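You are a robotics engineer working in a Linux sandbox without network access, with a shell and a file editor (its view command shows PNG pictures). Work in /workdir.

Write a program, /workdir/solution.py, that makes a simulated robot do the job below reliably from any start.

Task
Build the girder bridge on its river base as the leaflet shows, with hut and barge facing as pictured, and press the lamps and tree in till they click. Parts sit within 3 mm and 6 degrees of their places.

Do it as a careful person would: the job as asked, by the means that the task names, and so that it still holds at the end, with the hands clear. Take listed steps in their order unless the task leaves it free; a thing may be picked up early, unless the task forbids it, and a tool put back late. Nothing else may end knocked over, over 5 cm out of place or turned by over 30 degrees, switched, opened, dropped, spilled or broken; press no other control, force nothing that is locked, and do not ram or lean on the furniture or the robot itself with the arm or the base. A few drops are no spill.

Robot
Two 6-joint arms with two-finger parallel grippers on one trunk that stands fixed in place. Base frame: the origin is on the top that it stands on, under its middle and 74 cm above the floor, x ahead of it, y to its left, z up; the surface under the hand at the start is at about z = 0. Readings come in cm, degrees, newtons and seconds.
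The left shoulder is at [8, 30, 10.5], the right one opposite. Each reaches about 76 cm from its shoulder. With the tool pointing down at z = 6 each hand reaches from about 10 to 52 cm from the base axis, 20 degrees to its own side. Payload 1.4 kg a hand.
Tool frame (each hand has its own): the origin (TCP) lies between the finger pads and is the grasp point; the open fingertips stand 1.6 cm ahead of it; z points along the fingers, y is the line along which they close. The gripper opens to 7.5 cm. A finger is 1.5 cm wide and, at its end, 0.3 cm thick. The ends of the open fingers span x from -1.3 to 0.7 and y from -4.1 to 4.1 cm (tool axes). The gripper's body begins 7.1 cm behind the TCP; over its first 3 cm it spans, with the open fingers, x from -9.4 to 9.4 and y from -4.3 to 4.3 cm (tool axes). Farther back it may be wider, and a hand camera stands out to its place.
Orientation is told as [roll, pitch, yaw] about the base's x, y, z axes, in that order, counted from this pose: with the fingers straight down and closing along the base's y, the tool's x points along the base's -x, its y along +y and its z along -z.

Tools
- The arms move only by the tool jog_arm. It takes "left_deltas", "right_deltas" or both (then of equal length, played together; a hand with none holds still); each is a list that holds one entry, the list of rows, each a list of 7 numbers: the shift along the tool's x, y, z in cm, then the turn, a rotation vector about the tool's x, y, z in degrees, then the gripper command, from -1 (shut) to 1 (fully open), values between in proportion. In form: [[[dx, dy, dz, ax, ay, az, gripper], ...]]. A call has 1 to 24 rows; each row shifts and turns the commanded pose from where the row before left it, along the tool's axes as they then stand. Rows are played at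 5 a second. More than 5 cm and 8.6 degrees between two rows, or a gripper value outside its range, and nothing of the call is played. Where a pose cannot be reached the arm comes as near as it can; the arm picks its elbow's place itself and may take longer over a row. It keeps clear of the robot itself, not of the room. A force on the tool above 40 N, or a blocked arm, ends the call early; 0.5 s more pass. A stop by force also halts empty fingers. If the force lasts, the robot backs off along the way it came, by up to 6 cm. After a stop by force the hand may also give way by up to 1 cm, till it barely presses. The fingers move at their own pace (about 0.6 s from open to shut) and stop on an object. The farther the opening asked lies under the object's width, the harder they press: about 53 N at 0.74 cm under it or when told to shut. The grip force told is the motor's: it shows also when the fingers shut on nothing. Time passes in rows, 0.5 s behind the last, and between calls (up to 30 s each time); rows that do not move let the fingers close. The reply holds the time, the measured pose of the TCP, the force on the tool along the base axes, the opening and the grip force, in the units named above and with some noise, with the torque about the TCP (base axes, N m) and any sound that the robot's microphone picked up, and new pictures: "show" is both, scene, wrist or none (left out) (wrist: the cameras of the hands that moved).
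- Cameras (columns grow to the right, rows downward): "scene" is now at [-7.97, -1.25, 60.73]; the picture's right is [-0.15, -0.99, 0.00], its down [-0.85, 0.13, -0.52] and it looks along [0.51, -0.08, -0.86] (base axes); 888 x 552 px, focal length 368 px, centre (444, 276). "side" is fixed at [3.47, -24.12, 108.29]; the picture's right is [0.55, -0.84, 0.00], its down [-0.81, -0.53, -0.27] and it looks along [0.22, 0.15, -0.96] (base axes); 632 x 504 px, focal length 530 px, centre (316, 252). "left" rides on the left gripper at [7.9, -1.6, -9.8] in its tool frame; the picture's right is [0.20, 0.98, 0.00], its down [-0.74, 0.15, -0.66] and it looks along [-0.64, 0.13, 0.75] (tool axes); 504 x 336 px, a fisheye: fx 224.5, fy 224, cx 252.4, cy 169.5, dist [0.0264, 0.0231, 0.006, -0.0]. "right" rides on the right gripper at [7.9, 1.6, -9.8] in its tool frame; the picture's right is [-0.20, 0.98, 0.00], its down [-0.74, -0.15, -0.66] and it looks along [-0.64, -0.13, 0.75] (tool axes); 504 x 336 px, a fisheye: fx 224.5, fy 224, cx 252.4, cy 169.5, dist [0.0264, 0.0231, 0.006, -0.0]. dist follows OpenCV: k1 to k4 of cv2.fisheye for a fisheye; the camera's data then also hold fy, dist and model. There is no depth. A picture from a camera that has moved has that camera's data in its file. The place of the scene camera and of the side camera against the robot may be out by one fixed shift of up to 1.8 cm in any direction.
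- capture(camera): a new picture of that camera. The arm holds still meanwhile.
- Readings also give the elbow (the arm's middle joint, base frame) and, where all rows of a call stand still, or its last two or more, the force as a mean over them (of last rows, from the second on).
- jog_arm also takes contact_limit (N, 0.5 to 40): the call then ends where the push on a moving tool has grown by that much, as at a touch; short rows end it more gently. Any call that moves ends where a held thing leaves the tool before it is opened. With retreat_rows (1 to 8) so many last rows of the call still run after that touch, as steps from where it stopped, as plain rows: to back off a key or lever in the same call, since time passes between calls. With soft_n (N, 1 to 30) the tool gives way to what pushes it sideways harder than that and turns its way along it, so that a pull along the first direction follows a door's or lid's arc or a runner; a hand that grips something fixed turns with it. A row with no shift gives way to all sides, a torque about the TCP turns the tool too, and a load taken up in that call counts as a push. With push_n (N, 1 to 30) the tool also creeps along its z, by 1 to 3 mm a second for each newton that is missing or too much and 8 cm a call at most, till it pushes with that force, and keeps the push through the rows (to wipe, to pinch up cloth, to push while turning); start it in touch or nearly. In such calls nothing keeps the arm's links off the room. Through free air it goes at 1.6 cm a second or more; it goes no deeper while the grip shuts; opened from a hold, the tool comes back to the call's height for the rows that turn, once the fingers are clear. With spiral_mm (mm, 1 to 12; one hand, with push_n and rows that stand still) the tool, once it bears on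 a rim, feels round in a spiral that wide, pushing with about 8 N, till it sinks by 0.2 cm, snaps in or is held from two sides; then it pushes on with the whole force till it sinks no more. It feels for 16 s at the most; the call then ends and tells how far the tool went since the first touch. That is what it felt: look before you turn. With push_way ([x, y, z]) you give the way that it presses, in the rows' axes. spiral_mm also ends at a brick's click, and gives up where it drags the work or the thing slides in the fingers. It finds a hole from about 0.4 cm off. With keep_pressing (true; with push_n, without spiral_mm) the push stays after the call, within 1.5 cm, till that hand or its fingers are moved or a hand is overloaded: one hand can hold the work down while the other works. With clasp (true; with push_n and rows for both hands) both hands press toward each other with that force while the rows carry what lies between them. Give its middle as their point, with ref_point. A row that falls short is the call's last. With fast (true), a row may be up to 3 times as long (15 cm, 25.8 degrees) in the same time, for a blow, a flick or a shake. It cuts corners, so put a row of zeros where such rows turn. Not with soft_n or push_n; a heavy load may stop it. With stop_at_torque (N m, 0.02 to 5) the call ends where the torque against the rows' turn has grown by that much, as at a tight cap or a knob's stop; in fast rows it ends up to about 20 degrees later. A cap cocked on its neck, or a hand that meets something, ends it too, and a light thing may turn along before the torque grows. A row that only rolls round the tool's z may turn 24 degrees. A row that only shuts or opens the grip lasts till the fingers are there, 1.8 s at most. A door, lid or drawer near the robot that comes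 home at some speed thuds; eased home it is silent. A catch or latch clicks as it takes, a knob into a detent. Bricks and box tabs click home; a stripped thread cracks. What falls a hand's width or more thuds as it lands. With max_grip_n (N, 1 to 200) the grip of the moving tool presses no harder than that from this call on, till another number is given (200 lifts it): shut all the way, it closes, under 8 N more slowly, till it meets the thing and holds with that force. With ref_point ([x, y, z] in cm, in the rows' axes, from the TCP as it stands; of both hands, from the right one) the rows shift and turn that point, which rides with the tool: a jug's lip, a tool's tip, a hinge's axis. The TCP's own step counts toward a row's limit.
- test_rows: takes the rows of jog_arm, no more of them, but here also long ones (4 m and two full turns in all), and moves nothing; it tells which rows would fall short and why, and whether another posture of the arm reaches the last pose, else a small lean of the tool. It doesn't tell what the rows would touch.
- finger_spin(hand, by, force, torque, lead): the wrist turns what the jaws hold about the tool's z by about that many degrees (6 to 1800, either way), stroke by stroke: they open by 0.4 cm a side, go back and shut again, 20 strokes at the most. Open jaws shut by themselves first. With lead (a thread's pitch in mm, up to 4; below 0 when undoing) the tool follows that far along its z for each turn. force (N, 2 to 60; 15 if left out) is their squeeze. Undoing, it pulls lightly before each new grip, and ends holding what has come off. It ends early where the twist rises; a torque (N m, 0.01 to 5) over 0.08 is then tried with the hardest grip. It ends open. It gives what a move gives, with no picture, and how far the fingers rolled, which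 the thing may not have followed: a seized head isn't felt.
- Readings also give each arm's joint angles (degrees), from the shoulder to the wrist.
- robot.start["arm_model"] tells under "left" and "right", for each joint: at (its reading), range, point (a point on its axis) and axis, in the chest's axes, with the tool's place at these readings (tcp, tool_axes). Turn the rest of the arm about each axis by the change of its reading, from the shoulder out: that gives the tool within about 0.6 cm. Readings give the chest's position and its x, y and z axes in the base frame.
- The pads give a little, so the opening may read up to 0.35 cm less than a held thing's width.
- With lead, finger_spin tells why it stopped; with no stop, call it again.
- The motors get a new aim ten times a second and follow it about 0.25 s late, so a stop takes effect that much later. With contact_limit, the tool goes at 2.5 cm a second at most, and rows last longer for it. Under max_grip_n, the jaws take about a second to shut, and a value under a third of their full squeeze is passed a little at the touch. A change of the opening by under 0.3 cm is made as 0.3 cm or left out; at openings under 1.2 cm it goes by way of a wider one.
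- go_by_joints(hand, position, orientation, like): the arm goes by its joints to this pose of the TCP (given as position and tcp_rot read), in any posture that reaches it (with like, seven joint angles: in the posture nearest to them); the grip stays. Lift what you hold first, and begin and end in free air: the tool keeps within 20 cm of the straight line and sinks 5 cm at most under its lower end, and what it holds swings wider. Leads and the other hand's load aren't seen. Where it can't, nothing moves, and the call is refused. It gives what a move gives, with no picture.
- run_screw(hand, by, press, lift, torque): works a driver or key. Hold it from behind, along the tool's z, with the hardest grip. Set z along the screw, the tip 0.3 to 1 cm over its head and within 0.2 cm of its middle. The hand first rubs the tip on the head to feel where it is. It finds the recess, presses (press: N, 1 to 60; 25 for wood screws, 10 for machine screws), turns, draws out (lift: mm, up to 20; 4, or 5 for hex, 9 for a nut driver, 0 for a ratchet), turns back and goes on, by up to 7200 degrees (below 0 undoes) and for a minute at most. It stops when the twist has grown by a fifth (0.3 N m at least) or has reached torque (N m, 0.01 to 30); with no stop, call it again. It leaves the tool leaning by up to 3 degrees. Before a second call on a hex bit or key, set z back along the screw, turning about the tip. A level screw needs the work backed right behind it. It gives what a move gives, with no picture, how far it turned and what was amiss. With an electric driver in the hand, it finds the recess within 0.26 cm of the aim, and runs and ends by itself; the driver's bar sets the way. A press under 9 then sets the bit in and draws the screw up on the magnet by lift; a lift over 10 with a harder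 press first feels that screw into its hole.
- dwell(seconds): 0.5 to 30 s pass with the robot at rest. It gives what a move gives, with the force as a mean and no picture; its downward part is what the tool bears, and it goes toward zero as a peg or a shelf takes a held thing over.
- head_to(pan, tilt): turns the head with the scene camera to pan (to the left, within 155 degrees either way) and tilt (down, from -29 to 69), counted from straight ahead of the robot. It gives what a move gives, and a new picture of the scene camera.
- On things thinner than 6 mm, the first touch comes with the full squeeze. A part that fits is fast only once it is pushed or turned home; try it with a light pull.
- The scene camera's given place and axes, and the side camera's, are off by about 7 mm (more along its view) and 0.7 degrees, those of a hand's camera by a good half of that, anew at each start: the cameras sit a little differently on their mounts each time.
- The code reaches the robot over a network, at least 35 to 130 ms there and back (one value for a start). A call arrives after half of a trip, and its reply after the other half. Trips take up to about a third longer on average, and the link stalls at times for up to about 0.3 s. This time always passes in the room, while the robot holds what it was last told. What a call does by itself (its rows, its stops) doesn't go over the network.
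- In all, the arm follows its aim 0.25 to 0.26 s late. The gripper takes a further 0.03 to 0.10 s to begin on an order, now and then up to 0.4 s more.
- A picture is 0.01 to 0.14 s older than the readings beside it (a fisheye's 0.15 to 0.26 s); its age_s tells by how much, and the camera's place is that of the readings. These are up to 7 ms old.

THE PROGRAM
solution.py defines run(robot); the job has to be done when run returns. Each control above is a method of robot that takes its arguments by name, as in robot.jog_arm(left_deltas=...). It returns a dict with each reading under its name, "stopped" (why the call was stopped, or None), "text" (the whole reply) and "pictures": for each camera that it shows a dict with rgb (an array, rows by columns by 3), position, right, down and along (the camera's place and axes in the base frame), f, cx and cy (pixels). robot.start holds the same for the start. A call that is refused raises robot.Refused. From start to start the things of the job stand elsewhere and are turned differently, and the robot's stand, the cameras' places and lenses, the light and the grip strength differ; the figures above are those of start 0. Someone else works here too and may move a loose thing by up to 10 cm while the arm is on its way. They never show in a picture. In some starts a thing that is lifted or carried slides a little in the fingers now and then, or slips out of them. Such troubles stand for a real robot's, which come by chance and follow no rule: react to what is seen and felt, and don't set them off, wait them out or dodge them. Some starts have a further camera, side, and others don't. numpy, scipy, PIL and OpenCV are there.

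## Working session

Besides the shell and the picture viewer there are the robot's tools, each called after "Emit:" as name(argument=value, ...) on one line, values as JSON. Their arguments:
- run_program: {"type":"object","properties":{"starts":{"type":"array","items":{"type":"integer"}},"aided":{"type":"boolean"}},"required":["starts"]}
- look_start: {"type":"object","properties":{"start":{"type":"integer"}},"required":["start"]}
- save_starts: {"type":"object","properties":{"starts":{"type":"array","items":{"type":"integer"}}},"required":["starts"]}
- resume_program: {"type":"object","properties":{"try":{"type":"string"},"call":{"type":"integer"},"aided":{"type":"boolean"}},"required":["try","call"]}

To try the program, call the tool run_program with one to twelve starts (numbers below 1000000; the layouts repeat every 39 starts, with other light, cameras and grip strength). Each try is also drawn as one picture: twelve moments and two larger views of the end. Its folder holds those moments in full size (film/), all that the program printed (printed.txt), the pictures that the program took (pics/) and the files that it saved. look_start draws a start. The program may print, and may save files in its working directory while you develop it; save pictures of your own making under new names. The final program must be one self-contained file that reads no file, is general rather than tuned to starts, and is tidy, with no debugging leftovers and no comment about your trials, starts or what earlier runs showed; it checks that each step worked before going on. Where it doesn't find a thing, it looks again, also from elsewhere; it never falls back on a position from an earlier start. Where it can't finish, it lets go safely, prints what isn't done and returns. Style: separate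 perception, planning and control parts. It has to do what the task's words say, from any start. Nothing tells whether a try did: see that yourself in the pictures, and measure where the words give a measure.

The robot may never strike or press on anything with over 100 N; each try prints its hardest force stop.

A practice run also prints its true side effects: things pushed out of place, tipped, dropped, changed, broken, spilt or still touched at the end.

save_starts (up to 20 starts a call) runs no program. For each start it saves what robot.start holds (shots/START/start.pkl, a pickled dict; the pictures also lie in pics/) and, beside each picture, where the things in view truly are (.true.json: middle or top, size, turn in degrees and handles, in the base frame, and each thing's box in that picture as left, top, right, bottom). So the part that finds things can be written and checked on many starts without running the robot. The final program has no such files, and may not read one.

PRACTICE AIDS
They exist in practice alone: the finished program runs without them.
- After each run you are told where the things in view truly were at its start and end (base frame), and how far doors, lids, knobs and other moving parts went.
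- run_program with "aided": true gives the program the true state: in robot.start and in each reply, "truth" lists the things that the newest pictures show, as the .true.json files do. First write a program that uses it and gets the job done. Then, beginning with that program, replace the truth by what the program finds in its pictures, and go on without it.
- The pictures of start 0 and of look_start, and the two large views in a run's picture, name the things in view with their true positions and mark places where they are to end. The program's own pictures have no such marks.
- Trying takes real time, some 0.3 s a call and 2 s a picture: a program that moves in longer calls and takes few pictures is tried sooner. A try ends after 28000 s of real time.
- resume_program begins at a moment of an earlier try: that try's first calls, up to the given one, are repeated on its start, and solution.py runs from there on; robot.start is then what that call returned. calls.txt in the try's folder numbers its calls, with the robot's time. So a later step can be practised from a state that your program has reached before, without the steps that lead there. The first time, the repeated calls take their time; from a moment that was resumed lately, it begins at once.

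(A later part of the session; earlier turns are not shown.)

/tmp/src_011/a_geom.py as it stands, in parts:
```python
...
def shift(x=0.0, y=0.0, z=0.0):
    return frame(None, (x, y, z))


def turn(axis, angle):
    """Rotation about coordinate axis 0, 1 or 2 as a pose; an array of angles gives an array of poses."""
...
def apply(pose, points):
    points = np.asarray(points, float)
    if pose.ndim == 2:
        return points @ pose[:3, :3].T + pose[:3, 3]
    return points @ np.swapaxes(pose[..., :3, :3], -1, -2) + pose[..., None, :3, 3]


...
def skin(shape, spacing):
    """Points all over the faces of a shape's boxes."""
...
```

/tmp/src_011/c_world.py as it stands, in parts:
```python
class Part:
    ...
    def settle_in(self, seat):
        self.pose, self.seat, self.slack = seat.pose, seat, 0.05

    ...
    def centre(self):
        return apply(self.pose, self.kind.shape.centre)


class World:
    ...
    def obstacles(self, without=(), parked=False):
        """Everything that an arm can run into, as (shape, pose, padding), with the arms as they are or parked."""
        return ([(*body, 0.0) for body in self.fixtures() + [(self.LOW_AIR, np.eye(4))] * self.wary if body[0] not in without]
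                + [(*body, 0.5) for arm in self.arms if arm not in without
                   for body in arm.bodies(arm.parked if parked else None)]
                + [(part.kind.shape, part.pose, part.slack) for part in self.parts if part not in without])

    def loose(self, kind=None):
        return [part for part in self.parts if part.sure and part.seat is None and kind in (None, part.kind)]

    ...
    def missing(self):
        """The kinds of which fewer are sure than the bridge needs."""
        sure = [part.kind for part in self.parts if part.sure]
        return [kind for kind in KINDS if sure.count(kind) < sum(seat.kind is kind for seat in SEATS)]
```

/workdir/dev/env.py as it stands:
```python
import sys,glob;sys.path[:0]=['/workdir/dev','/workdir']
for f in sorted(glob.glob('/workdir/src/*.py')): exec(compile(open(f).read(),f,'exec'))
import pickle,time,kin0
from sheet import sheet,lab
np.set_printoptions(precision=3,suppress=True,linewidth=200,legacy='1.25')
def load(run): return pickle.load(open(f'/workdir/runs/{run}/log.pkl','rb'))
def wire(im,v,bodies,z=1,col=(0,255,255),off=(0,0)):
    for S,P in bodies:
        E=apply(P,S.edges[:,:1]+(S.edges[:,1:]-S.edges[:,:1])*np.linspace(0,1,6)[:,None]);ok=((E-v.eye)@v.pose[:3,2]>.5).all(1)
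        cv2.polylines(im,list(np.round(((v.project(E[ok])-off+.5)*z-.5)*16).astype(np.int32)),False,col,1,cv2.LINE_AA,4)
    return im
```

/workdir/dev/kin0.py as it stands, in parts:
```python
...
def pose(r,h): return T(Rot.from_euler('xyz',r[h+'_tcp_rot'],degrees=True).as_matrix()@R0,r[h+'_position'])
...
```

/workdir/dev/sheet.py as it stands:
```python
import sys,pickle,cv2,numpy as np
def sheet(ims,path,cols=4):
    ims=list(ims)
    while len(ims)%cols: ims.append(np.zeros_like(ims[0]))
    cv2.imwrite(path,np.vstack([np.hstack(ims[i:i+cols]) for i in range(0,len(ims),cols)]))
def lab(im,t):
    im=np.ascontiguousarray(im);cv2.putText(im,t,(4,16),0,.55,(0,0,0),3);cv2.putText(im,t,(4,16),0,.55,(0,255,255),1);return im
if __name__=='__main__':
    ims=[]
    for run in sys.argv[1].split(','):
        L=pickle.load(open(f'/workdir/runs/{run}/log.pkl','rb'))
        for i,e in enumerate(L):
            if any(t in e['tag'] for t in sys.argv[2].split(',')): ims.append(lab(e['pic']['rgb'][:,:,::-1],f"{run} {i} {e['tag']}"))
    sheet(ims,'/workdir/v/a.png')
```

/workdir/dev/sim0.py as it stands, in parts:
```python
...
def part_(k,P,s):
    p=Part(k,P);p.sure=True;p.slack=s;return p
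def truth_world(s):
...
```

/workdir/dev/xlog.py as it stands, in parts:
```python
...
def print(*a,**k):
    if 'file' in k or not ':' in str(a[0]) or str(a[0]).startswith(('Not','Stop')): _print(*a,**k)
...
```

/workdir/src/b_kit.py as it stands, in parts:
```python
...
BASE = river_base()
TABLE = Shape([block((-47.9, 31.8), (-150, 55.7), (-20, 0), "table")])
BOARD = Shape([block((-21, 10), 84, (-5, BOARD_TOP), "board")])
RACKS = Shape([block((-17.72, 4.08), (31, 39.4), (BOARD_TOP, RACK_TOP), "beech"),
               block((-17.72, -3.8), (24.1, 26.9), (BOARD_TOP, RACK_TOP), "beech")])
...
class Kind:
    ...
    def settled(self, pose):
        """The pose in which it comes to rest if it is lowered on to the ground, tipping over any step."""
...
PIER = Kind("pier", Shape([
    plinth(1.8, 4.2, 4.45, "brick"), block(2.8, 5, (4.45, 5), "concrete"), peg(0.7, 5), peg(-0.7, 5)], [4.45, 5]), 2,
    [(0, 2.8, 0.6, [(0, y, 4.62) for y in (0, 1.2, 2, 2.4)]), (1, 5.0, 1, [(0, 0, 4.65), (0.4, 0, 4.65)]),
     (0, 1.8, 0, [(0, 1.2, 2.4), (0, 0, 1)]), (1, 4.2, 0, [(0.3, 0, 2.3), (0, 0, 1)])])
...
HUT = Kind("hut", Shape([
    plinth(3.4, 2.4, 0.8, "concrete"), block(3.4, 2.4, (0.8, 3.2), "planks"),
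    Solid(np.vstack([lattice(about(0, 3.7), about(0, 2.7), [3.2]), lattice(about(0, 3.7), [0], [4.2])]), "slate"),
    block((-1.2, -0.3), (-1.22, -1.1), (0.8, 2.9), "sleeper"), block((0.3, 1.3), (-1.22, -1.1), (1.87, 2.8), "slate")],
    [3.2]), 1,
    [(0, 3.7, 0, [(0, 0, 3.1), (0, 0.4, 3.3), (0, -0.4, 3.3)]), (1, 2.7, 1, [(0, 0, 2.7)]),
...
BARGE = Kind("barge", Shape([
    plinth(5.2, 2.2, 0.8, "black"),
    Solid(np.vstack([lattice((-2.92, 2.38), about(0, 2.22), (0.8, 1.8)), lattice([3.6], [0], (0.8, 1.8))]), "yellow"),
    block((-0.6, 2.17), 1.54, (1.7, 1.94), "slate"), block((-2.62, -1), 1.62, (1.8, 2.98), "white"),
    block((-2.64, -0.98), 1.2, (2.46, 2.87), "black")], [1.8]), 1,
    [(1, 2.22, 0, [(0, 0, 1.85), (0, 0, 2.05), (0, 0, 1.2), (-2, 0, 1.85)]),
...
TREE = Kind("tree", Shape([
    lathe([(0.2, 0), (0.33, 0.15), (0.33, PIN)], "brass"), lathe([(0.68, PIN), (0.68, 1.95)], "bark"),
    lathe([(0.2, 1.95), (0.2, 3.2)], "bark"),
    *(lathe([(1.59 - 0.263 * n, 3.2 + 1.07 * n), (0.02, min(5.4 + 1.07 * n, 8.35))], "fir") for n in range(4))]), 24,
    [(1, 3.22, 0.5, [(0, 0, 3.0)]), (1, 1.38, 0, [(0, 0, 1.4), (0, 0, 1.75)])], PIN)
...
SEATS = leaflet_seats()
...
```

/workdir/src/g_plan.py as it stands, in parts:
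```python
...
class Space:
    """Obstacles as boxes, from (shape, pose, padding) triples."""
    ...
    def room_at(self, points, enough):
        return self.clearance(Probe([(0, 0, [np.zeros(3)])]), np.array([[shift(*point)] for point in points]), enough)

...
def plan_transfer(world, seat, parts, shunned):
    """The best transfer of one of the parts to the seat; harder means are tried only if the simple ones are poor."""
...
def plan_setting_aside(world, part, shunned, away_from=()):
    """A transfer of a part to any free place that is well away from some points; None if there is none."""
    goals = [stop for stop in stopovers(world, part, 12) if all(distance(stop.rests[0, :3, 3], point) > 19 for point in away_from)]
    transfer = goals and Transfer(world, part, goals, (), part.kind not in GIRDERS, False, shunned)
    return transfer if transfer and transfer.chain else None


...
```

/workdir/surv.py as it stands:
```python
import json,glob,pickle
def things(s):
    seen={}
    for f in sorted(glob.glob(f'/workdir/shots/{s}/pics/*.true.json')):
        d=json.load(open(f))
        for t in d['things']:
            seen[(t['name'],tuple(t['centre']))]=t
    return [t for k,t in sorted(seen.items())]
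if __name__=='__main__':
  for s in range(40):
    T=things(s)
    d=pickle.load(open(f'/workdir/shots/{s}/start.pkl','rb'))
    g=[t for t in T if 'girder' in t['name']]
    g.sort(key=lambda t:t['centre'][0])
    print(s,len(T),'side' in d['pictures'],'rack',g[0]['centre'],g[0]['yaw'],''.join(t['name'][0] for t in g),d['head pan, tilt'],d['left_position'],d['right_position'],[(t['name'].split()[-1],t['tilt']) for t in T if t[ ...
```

View /workdir/v/a.png

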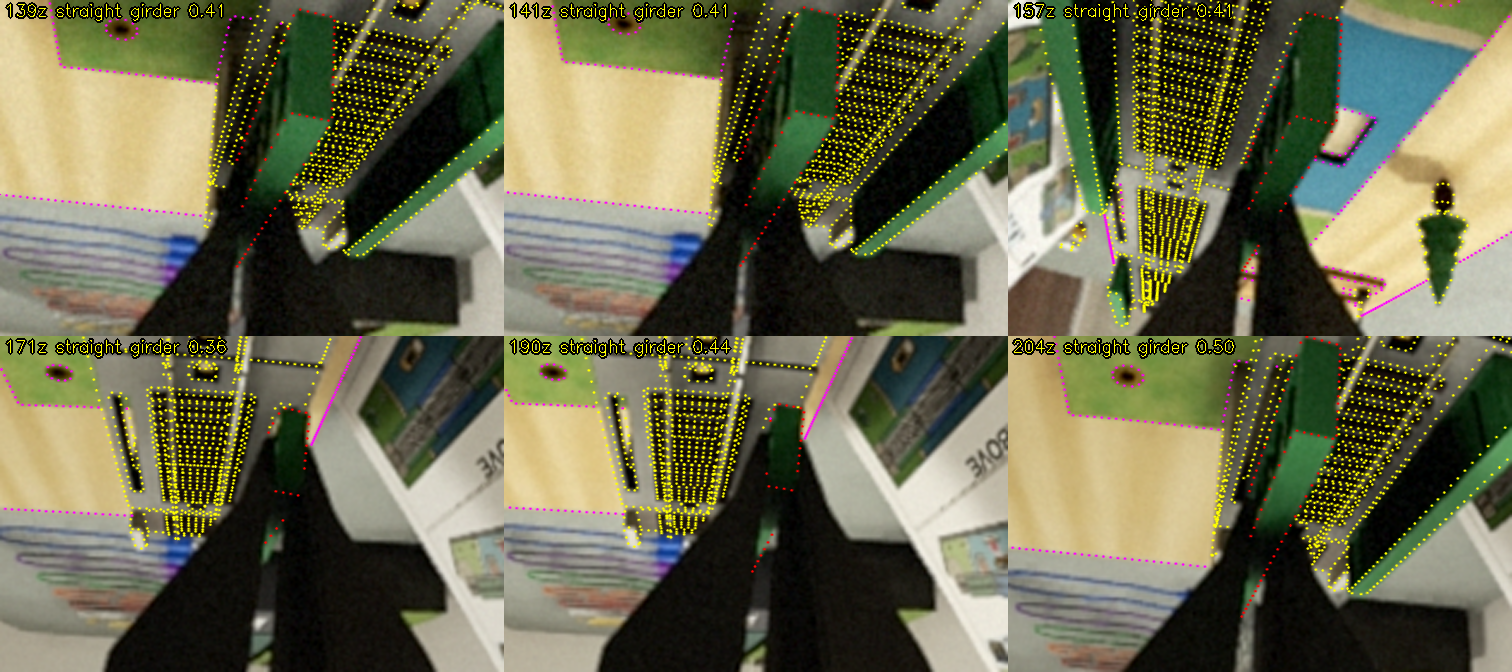

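```bash
cd /workdir/dev; cat sim0.py | cut -c1-220; python - <<'E'
import pickle
d=pickle.load(open('/workdir/shots/0/start.pkl','rb'));m=d['arm_model']['left']
print([(j['at'],j['range']) for j in m['joints']] if 'joints' in m else m.keys())
E
cat > t64.py <<'E'
"""drop recovery: t64.py from to"""
from sim0 import *
import env
def case(n):
    g=np.random.default_rng(n);env.RANDOM=np.random.default_rng(n);w=truth_world(int(g.integers(1,39)));w.wary=False
    for k,xy in ((BARGE,(6,25.5)),(TREE,(15,29)),(HUT,(15,40)),(PIER,(15,-30))):
        if k in w.missing(): w.parts.append(part_(k,k.settled(shift(*xy)),.3))
    for a in w.arms: a.joints=a.parked
    i=n%len(SEATS)
    for s in SEATS[:i]:
        if not w.loose(s.kind): w.parts.append(part_(s.kind,s.pose,0))
        w.loose(s.kind)[0].settle_in(s)
    s=SEATS[i];k=s.kind;p=w.loose(k)[0];a=p.centre[:2];sp=Space([(x,y,0) for x,y,_ in w.obstacles([p,TABLE,BOARD,BASE,RACKS,*w.arms])])
    while True:
        xy=a+g.uniform()*(s.pose[:2,3]-a)+g.normal(0,4,2);R=k.steady_rests;R=[r for r in R if r[2,2]<.9] or R
        P=k.settled(shift(*xy)@turn(2,g.uniform(0,7))@R[g.integers(len(R))])
        if sp.room_at(apply(P,skin(k.shape,.7)),1).min()>0 and xy[1]<53: break
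    p.pose,p.slack=P,.3;return w,s,p
if __name__=='__main__':
  for n in (range(int(sys.argv[1]),int(sys.argv[2])) if sys.argv[1]!='l' else map(int,sys.argv[2].split(','))):
    w,s,p=case(n);t=time.time();T=plan_transfer(w,s,[p],[])
    print(n,p.kind.name[:4],'%.0f,%.0f'%tuple(p.centre[:2]),'t%.0f'%np.degrees(np.arccos(np.clip(p.pose[2,2],-1,1))),'%.0f/%d%s'%(T.cost,len(T.chain)//2,'*'*(sum(x.in_air for x in T.chain)//2)) if T else 'FAIL'+('' if plan_setting_aside(w,p,[]) else '!'),'%.0fs'%(time.time()-t),flush=True)
E
(timeout 560 python t64.py 0 60 > /tmp/d1.txt 2>&1 &  timeout 560 python t64.py 60 120 > /tmp/d2.txt 2>&1; wait); cat /tmp/d1.txt /tmp/d2.txt | sort -k2,2 -s | awk '{if($2!=k){k=$2;printf "\n%s: ",k}; if($5~/FAIL/)printf "[#%s %s %s %s] ",$1,$3,$4,$5; else printf "%s ",$5}'
```

```text
"""offline worlds from truth"""
from env import *
import surv
kits=pickle.load(open('/workdir/dev/kits.pkl','rb'))
NAME={'pier footing':FOOTING,'stone abutment':ABUTMENT,'brick pier':PIER,'track deck':DECK,'straight girder':STRAIGHT,'bowed girder':BOWED,'lineside hut':HUT}
MOUNTS={'left':twist([7.864,-1.629,-9.799,-0.599,-0.488,1.304]),'right':twist([7.875,1.64,-9.734,-0.515,-0.633,1.69])}
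TILT=[]
def part_(k,P,s):
    p=Part(k,P);p.sure=True;p.slack=s;return p
def truth_world(s):
    S=inverse(kits[s]['K']);w=World([Arm(h,MOUNTS[h]) for h in HANDS]);w.stand=S;w.wary=False
    for a in w.arms: a.stand=S;a.joints=np.radians([75*a.side,-10,80,70,0,0])
    for t in surv.things(s):
        k=NAME.get(t['name'])
        if k is None or 'girder' in t['name']: continue
        c=apply(S,t['centre']);r=min(k.rests,key=lambda r:abs(math.acos(np.clip(r[2,2],-1,1))-t['tilt']*DEG))
        P=turn(2,t['yaw']*DEG)@r;P[:3,3]+=c-apply(P,k.shape.centre);P=k.settled(P);P=k.settled(shift(*(c-apply(P,k.shape.centre)))@P);TILT.append((s,k.name,t['tilt'],round(math.acos(np.clip(P[2,2],-1,1))/DEG)));w.parts.a
    for k,P in zip((STRAIGHT,BOWED,STRAIGHT,STRAIGHT,BOWED,STRAIGHT),RACK_SLOTS): w.parts.append(part_(k,P,.1))
    for P in HOLDER_HOLES[:2]: w.parts.append(part_(LAMP,P,.1))
    return w
def describe(ch):
    return ' '.join('%s%s(t%.0f w%.1f)'%(s.arm.hand[0],'*' if s.in_air else '',math.degrees(math.acos(-s.tool[2,2]*.999999)),s.width) for s in ch if s)
def plan_path(w,arm,goal,gap):
    arm.gap=gap;p=Way(w,arm,goal).find();return p and np.array([arm.joints,*p])
dict_keys(['at', 'range', 'point', 'axis', 'slides', 'tcp', 'tool_axes'])

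abut: 5/1 8/2 8/2 8/2 4/1 7/2 10/2 9/2 10/2 8/2 3/1 10/2 
barg: 19/2 [#35 0,25 t166 FAIL] [#55 -4,9 t166 FAIL] [#75 7,23 t90 FAIL!] 19/2 [#115 -3,14 t166 FAIL] 
bowe: 16/2* 16/2* [#33 -6,25 t91 FAIL!] 19/3** [#53 -4,12 t90 FAIL!] [#54 -2,29 t83 FAIL!] 16/2* 19/3** 14/2* [#94 -7,2 t90 FAIL!] [#113 -10,21 t65 FAIL!] 18/2* 
deck: 15/3** [#7 -11,10 t164 FAIL!] 9/2* [#26 -9,19 t164 FAIL] 16/2* 12/2* 9/2* 11/2* 16/2* 10/2* [#67 -21,11 t176 FAIL] 11/2* 9/2* 13/2* 12/2* 10/2* 10/2* 8/2* 
foot: 16/3 11/2 16/2 11/2 11/2 10/2 12/2* 12/2 11/2 14/2 11/2 11/2 
hut: 17/3 18/3* 15/2 14/3* 17/3 16/2 
lamp: [#17 -18,17 t92 FAIL!] [#18 -5,-5 t98 FAIL!] [#37 -14,17 t92 FAIL!] [#38 -8,29 t92 FAIL!] [#57 -4,23 t83 FAIL!] [#58 -15,-11 t92 FAIL!] [#77 -13,23 t102 FAIL!] 8/1 [#97 -14,15 t92 FAIL!] [#98 -10,14 t92 FAIL] [#117 -18,29 t92 FAIL!] [#118 -12,24 t102 FAIL!] 
pier: 12/2 16/2 6/1 11/2 5/1 5/1 13/2 10/2 12/2 12/2 15/2 10/2 
stra: 17/3** [#10 -4,14 t180 FAIL!] 12/2* 10/2* 12/2* 19/3** 15/2* [#32 -1,28 t86 FAIL!] [#49 -2,15 t90 FAIL!] [#50 -1,23 t175 FAIL!] [#51 -1,26 t180 FAIL!] [#52 5,-1 t180 FAIL!] [#69 5,13 t180 FAIL!] [#70 -9,36 t90 FAIL!] 14/2* 14/2* 19/3** 12/2* [#91 -1,-9 t90 FAIL!] 11/2* [#109 6,12 t180 FAIL!] 21/3** [#111 -3,25 t65 FAIL!] 17/2* 
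tree: [#19 8,11 t105 FAIL!] [#39 -2,-5 t104 FAIL!] 22/2 12/2 10/2* [#119 18,27 t104 FAIL!] 
```

```bash
cd /workdir; wc -l src/*.py; cat src/j_hand.py
```

```text
   254 src/a_geom.py
   269 src/b_kit.py
   170 src/c_arm.py
    79 src/c_world.py
   219 src/d_view.py
   172 src/e_track.py
   254 src/f_find.py
   541 src/g_plan.py
   152 src/h_rig.py
   124 src/i_survey.py
   182 src/j_hand.py
   128 src/k_build.py
  2544 total
class Insertion:
    """Lines a load up over its socket and lowers it home. If it lands on the rim, it is lifted to try a bit aside.

    A girder, which the hand's camera sees edge on, is tried along its slot, and rather inside of it than outside.
    """

    AROUND = np.array([(0, 0), (0, 0), (0.16, 0.16), (-0.16, -0.16), (0.16, -0.16), (-0.16, 0.16)])
    ALONG = np.array([(0.03, 0), (0.03, 0.25), (0.03, -0.25), (0.17, 0), (0.03, 0.5), (0.03, -0.5), (-0.12, 0)])

    def __init__(self, rig, arm, wanted, seat):
        self.rig, self.arm, self.part, self.kind = rig, arm, arm.load, arm.load.kind
        self.wanted, self.seat, self.target = wanted, seat, wanted

    def perform(self):
        girder, inward = self.kind in GIRDERS, np.sign(BRIDGE_X - self.wanted[0, 3])
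        lower = self.slip_in if girder else self.press_in if self.kind.round else self.push_in
        self.rig.clicked = False
        for aside in self.ALONG * (inward, 1) if girder else self.AROUND:
            self.line_up(aside, self.kind.lift - (0.6 if girder else 0.8))
            if lower(aside):
                self.rig.ease(self.arm)
                return
            self.rig.lift(self.arm, shift(z=self.kind.lift - 0.4) @ self.arm.tool)
        raise Setback(f"the {self.kind.name} does not go in")

    def tool_at(self, aside, height):
        return shift(*aside, height) @ self.target @ inverse(self.arm.hold)

    def measure(self, aside=(0, 0), bent=True):
        """Finds load and socket in one picture, and gives their misfit."""
        world, view = self.rig.world, self.rig.look(self.arm, bent)
        if not refit_held(world, self.arm, view):
            raise Setback(f"the {self.kind.name} is not clearly seen in the hand")
        target = seat_offset(world, self.seat, self.wanted, view) @ self.wanted
        self.target = self.kind.nearest_twin(target, self.part.pose) if self.kind.round else target
        return misfit(self.kind, self.part.pose, shift(*aside) @ self.target)

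    def line_up(self, aside, height):
        """Each correction comes down from above, so that the joints' friction acts as it will in lowering."""
        for _ in range(6):
            self.rig.slide(self.arm, self.tool_at(aside, height + 0.7), self.tool_at(aside, height), pace=0.35)
            beside, lowest, _ = self.measure(aside, bent=False)
            if beside < 0.11 and lowest > self.kind.depth:
                break

    def slip_in(self, aside):
        """Lowers a girder with hardly any push, as that might tip the deck. Tells whether it has gone in."""
        tool = self.tool_at(aside, 0.3)
        for low_enough in (0.66, 0.55):
            self.rig.slide(self.arm, tool, pace=0.2)
            beside, *heights = self.measure(aside)
            if beside > 0.4 or np.mean(heights) > low_enough:
                return False
            tool = shift(z=-max(np.mean(heights), 0.05)) @ self.arm.tool
        return True

    def push_in(self, aside):
        """Lowers a loosely fitting part until it is home or the push grows. Tells whether it has gone in."""
        for share, depth, low_enough in ((1, 0.1, 0.12), (0, 0.12, 0.28), (0, 0.25, 0.28)):
            self.rig.slide(self.arm, self.tool_at(share * aside, -depth), pace=0.25)
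            push = self.rig.force(self.arm)[2]
            beside, lowest, highest = self.measure()
            if beside < 0.25 and highest < (0.45 if push > 7 else low_enough):
                return True
            if lowest > 0.5 or push > 12:
                break
        return False

    def press_in(self, aside):
        """Sets a pin into its hole and presses it. Tells whether it has clicked."""
        for share, depth in ((1, 0.15), (0, 0.25)):
            self.rig.slide(self.arm, self.tool_at(share * aside, -depth), pace=0.25)
            if self.rig.clicked or self.measure()[1] > 0.5 or self.rig.press(self.arm):
                break
        return self.rig.clicked


class Handler:
    """Takes parts up and puts them down, and checks each move in the picture of the hand's camera."""

    def __init__(self, rig):
        self.rig, self.world = rig, rig.world

    def take(self, part, stance, giving=None):
        """Grips a part and lifts it, or, with the stance of a giving arm, takes it over in the air."""
        rig, arm = self.rig, stance.arm
        if not giving:
            rig.make_way(arm)
        rig.travel(arm, arm.joints_for(shift(*stance.away) @ stance.tool), stance.gap)
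        above = arm.tool
        try:
            self.close_on(part, stance)
            if not giving:
                rig.lift(arm, headroom(self.world, arm, shift(z=part.kind.lift) @ arm.tool))
        except Setback:
            arm.load = None
            if not giving:
                part.question()
            rig.grip(arm, stance.gap)
            rig.slide(arm, above)
            raise
        if giving:
            self.let_go(giving)
            rig.park(giving.arm)
        refit_held(self.world, arm, rig.look(arm))

    def close_on(self, part, stance):
        rig, arm = self.rig, stance.arm

        def measured_tool(slide, spin):
            if not refit_resting(self.world, part, rig.look(arm), slide, spin) and not stance.in_air:
                raise Setback(f"the {part.kind.name} is not where it was")
            return part.kind.nearest_twin(part.pose, stance.rest) @ stance.reach

        tool = measured_tool(0.45, 5)
        rig.reach(arm, shift(*0.8 * stance.away) @ tool, tool, tolerance=0.3)
        tool = measured_tool(0.2, 2)
        rig.reach(arm, tool, tolerance=0.17)
        rig.grip(arm, 0)
        if not -0.58 < arm.gap - stance.width < 0.3:
            raise Setback(f"the fingers have not closed well on the {part.kind.name}")
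        miss = untwist(inverse(tool) @ arm.tool) * (1, 0, 1, 0, 1, 0)
        arm.load, part.clarity = part, 0.62
        arm.hold = arm.firm_hold = inverse(stance.grasp @ twist(miss))

    def carry(self, stance, rise):
        """Brings the load to where it is to be left, or so far above. Gives the pose in which it is to be left."""
        rig, arm = self.rig, stance.arm
        wanted = stance.tool @ inverse(stance.grasp)

        def require_planned_grasp():
            slid = stance.grasp @ arm.hold
            tip = apply(stance.grasp, FINGERTIP)
            if distance(apply(slid, tip), tip) > 0.55 or angle_between(slid, np.eye(4)) > 8 * DEG:
                raise Setback(f"the {arm.load.kind.name} has slid in the fingers")

        require_planned_grasp()
        rig.make_way(arm)
        tool = shift(z=rise) @ wanted @ inverse(arm.hold)
        rig.travel(arm, arm.joints_for(headroom(self.world, arm, tool) if rise else tool))
        if not refit_held(self.world, arm, rig.look(arm)) and not stance.in_air:
            raise Setback(f"the {arm.load.kind.name} is not clearly seen in the hand")
        require_planned_grasp()
        return wanted

    def put(self, stance, seat=None):
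        """Leaves the load on the ground, in a slot or in its seat."""
        rig, arm = self.rig, stance.arm
        part = arm.load
        wanted = self.carry(stance, part.kind.lift)
        above = arm.tool
        try:
            if seat or part.kind in GIRDERS:
                Insertion(rig, arm, wanted, seat).perform()
            else:
                tool = wanted @ inverse(arm.hold)
                rig.slide(arm, shift(z=0.8) @ tool, still=0)
                rig.slide(arm, shift(z=-0.15) @ tool, pace=0.25)
        except Setback:
            if arm.gap > 0.12:
                rig.lift(arm, above)
            raise
        part.pose, part.clarity = stance.rest, 0.0
        self.let_go(stance)

    def let_go(self, stance):
        stance.arm.load = None
        self.rig.grip(stance.arm, stance.gap)
        self.rig.slide(stance.arm, shift(*stance.away) @ stance.arm.tool, pace=0.7)

    def release(self, arm):
        """Lowers the load by feel on to free ground, however it lies in the fingers, and lets it go."""
        rig, part, tools = self.rig, arm.load, plan_release(self.world, arm)
        if tools is None:
            raise Setback(f"there is no room to put the {part.kind.name} down")
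        rig.make_way(arm)
        rig.travel(arm, arm.joints_for(tools[0]))
        rig.slide(arm, tools[1], pace=0.3, contact_limit=9)
        arm.load, part.pose = None, part.kind.settled(part.pose)
        part.question()
        rig.grip(arm, WIDEST)
        rig.slide(arm, tools[0])
```

```bash
cd /workdir; cat src/k_build.py; cat src/h_rig.py
```

```text
class Builder:
    """Fills the seats in the leaflet's order, and goes on from whatever a setback has left."""

    TRIES_PER_SEAT, TIME_LIMIT = 12, 6000

    def __init__(self, robot):
        self.rig = Rig(robot)
        self.world, self.surveyor, self.handler = self.rig.world, Surveyor(self.rig), Handler(self.rig)
        self.shunned, self.tries, self.unseen = [], dict.fromkeys(SEATS, 0), 0

    def build(self):
        self.surveyor.get_bearings()
        self.fill_seats()
        self.surveyor.review()
        self.fill_seats()

    def fill_seats(self):
        while (seat := self.next_seat()) and self.rig.reply["time_s"] < self.TIME_LIMIT:
            self.tries[seat] += 1
            try:
                self.fill(seat)
            except Setback as setback:
                print(f"{seat.name}: {setback}")

    def next_seat(self):
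        return next((seat for seat in SEATS if not self.world.seated(seat) and self.tries[seat] < self.TRIES_PER_SEAT
                     and all(self.world.seated(host) for host in seat.hosts)), None)

    def held_part(self):
        """The part that a hand still holds, if any. One that has left the fingers is put in doubt."""
        for arm in self.world.arms:
            if arm.load:
                part, arm.load = arm.load, None
                self.rig.play(arm, still=2)
                if arm.gap > 0.12:
                    arm.load = part
                    self.unseen = 0 if refit_held(self.world, arm, self.rig.look(arm)) else self.unseen + 1
                    return part
                part.pose = part.kind.settled(part.pose)
                part.question()
        self.unseen = 0
        return None

    def fill(self, seat):
        """Brings a part to the seat, or does what has to be done first."""
        world, held = self.world, self.held_part()
        if held:
            return self.go_on_with(held, seat)
        self.surveyor.update()
        parts = world.loose(seat.kind)
        for part in in_the_way(world, seat):
            if part not in parts:
                return self.execute(plan_setting_aside(world, part, self.shunned, [seat.pose[:3, 3]]))
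            if lies_at(part.kind, part.pose, seat.pose, 0.6) and not part.kind.round and self.surveyor.inspect(part, seat):
                return part.settle_in(seat)
            parts = [part]
        transfer = plan_transfer(world, seat, parts, self.shunned)
        if transfer:
            return self.execute(transfer, seat)
        self.tries[seat] += 1 if parts else 3
        if not parts:
            raise Setback("the part is not to be found")
        clearing = plan_clearing(world, [seat.pose[:3, 3], *(part.centre for part in parts)], parts, self.shunned)
        for part in parts:
            part.question()
        return self.execute(clearing)

    def go_on_with(self, held, seat):
        """Brings a part that is in a hand to the seat if it can, or else puts it down."""
        if self.unseen < 2:
            transfer = held.kind is seat.kind and plan_transfer(self.world, seat, [held], self.shunned)
            if transfer:
                return self.execute(transfer, seat)
            transfer = plan_setting_aside(self.world, held, self.shunned)
            if transfer:
                return self.execute(transfer)
        return self.handler.release(self.world.holder(held))

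    def execute(self, transfer, seat=None):
        if not transfer:
            raise Setback("there is no way to bring the part there")
        part, giving = transfer.part, None
        for number, stance in enumerate(transfer.chain):
            try:
                if number % 2 == 0:
                    if stance:
                        self.handler.take(part, stance, giving)
                    giving = None
                elif stance.in_air:
                    self.handler.carry(stance, 0)
                    giving = stance
                else:
                    final = seat if stance is transfer.chain[-1] else None
                    self.handler.put(stance, final)
                    self.confirm(part, final, self.rig.look(stance.arm))
            except Setback:
                self.shunned.append((stance.arm, stance.tool))
                raise

    def confirm(self, part, seat, view):
        """Checks that a part that has been let go rests where it should. Lamps and tree have clicked by now."""
        if seat and (part.kind.round or self.surveyor.inspect(part, seat, view)):
            part.settle_in(seat)
        elif seat or not refit_resting(self.world, part, view):
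            part.question()
            raise Setback(f"the {part.kind.name} does not rest where it was put")

    def withdraw(self):
        """Puts down what is still in a hand, and parks both arms."""
        for _ in range(3):
            try:
                held = self.held_part()
                if held:
                    self.handler.release(self.world.holder(held))
                return self.rig.make_way(None)
            except Setback as setback:
                print(f"withdrawing: {setback}")


def run(robot):
    builder = Builder(robot)
    try:
        builder.build()
    except Setback as setback:
        print(f"Stopped: {setback}")
    builder.withdraw()
    undone = [seat.name for seat in SEATS if not builder.world.seated(seat)]
    print("Not done: " + ", ".join(undone) if undone else "The bridge is built.")
# ======================================================================================================
# Control
# ======================================================================================================

class Setback(Exception):
    """A step has not gone as planned, so the builder has to look and plan again."""


def told_tool(reply, hand):
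    roll, pitch, yaw = np.array(reply[f"{hand}_tcp_rot"]) * DEG
    return shift(*reply[f"{hand}_position"]) @ turn(2, yaw) @ turn(1, pitch) @ turn(0, roll) @ turn(1, math.pi)


def within_reach(arm, joints):
    if arm.leeway(joints).min() < -12 * DEG:
        raise Setback("a pose is out of reach")
    return arm.feasible(joints)


class Rig:
    """Moves the robot, and keeps the world's arms in step with its readings."""

    GIVE = np.array([0.045, 0.045, 0.028])  # cm by which a command is shifted to take off a newton

    def __init__(self, robot):
        self.robot = robot
        self.world = World([Arm(hand, inverse(told_tool(robot.start, hand)) @ View(robot.start["pictures"][hand]).pose)
                            for hand in HANDS])
        self.openings, self.clicked = dict.fromkeys(self.world.arms, WIDEST), False
        self.read(robot.start)

    def read(self, reply):
        self.reply = self.listen(reply)
        for arm in self.world.arms:
            arm.joints, arm.gap = arm.told_joints(told_tool(reply, arm.hand)), reply[f"{arm.hand}_finger_gap"]
            if arm.load:
                arm.load.pose = arm.tool @ arm.hold

    def listen(self, reply):
        for sound in re.findall("snap|click|pop", " ".join(re.findall("heard:.*", reply.get("text", "")))):
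            self.clicked = sound != "pop"
        return reply

    def force(self, arm):
        """The force on the tool, in the kit's axes."""
        force = self.reply.get(f"{arm.hand}_mean force", self.reply[f"{arm.hand}_ft_force"])
        return arm.stand[:3, :3] @ force

    def play(self, arm, joints=(), still=0, **options):
        """Passes through the joint angles, one row each, and rests for some rows. Tells why it stopped, if it did."""
        poses = arm.told_tool(np.vstack([arm.joints, *joints]))
        steps = [untwist(step) for step in inverse(poses[:-1]) @ poses[1:]] + [np.zeros(6)] * still
        rows = [[*step[:3].tolist(), *(step[3:] / DEG).tolist(), 2 * float(self.openings[arm]) / WIDEST - 1]
                for step in steps]
        for start in range(0, len(rows), 24):
            try:
                self.read(self.robot.jog_arm(**{f"{arm.hand}_deltas": [rows[start:start + 24]]}, **options))
            except self.robot.Refused as refusal:
                raise Setback(str(refusal)) from refusal
            if arm.load and arm.gap < 0.12:
                raise Setback(f"the {arm.load.kind.name} has left the fingers")
            trouble = self.reply["stopped"] or ("out of reach" if "out of reach" in self.reply["text"] else None)
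            if trouble:
                return trouble
        return None

    def grip(self, arm, opening):
        if abs(opening - self.openings[arm]) > 0.05:
            self.openings[arm] = opening
            self.play(arm, still=2)

    def slide(self, arm, *tools, pace=1.0, still=2, **options):
        """Takes the tool through some poses on straight lines, at so many cm a row."""
        poses = [arm.tool]
        for tool in tools:
            start, step = poses[-1], untwist(inverse(poses[-1]) @ tool)
            rows = math.ceil(max(np.linalg.norm(step[:3]) / pace, np.linalg.norm(step[3:]) / (4 * DEG), 1))
            poses += [start @ twist(step * row / rows) for row in range(1, rows + 1)]
        joints = arm.joints_for(np.array(poses))
        joints = joints[1:] + arm.joints - joints[0]
        return self.play(arm, within_reach(arm, joints), still, **options)

    def reach(self, arm, *tools, tolerance):
        """Slides, and then makes up for what the soft joints have left of the way."""
        for way in (tools, tools[-1:], tools[-1:]):
            if distance(arm.tool[:3, 3], tools[-1][:3, 3]) > tolerance:
                stopped = self.slide(arm, *way, pace=0.8)
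                if stopped:
                    raise Setback(stopped)

    def lift(self, arm, tool):
        if self.slide(arm, shift(z=1) @ arm.tool, tool, pace=0.5, contact_limit=15):
            raise Setback(f"the {arm.load.kind.name} does not come up")

    def press(self, arm):
        """Presses the load down harder and harder, giving way to forces from the side. Tells whether it clicked."""
        for newtons in (14, 18, 22, 26, 30):
            if not self.clicked:
                self.slide(arm, shift(*self.GIVE[:2] * self.force(arm)[:2]) @ arm.tool, pace=0.15, still=10,
                           push_n=newtons, push_way=(-arm.tool[2, :3]).tolist())
        self.ease(arm)
        return self.clicked

    def ease(self, arm):
        """Takes back what push there is on the tool."""
        for _ in range(6):
            if np.linalg.norm(self.force(arm)) > 6.5:
                self.slide(arm, shift(*self.GIVE * self.force(arm)) @ arm.tool, pace=0.25, still=3)

    def travel(self, arm, goal, opening=None):
        """Takes the arm to some joint angles on a free way. An empty hand arrives with the given opening."""
        if opening and opening < arm.gap and not arm.load:
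            self.grip(arm, opening)
        path = Way(self.world, arm, within_reach(arm, goal)).find()
        if path is None:
            raise Setback("there is no free way")
        self.follow(arm, path)
        if opening and not arm.load:
            self.grip(arm, opening)

    def follow(self, arm, path):
        for number, joints in enumerate(path, 1):
            poses = arm.told_tool(np.linspace(arm.joints, joints, 12))
            effort = max(joint_distance(arm.joints, joints) / 6, angle_between(poses[1:], poses[:-1]).max() / DEG)
            rows = int(effort + 2 * effort ** 0.5 + 1)
            shares = (1 - np.cos(np.linspace(0, math.pi, rows + 1)[1:, None])) / 2
            stopped = self.play(arm, arm.joints + shares * (joints - arm.joints), 2 * (number == len(path)), fast=True)
            if stopped:
                raise Setback(stopped)

    def unfold(self, arm):
        """Draws the hand up and in, and parks the arm. That needs no knowledge of the room."""
        self.follow(arm, [np.array([arm.joints[0], *TUCKED[0], 0]), arm.parked])

    def park(self, arm):
        if joint_distance(arm.joints, arm.parked) > 3:
            self.travel(arm, arm.parked)

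    def make_way(self, arm):
        for other in self.world.arms:
            if other is not arm:
                self.park(other)

    def gaze(self, pan, tilt=57):
        self.read(self.robot.head_to(pan=float(pan), tilt=tilt))
        return scene_view(self.world, self.reply["pictures"]["scene"])

    def look(self, arm, bent=False):
        reply = self.listen(self.robot.capture(camera=arm.hand))
        return wrist_view(self.world, arm, reply["pictures"][arm.hand], bent)
```

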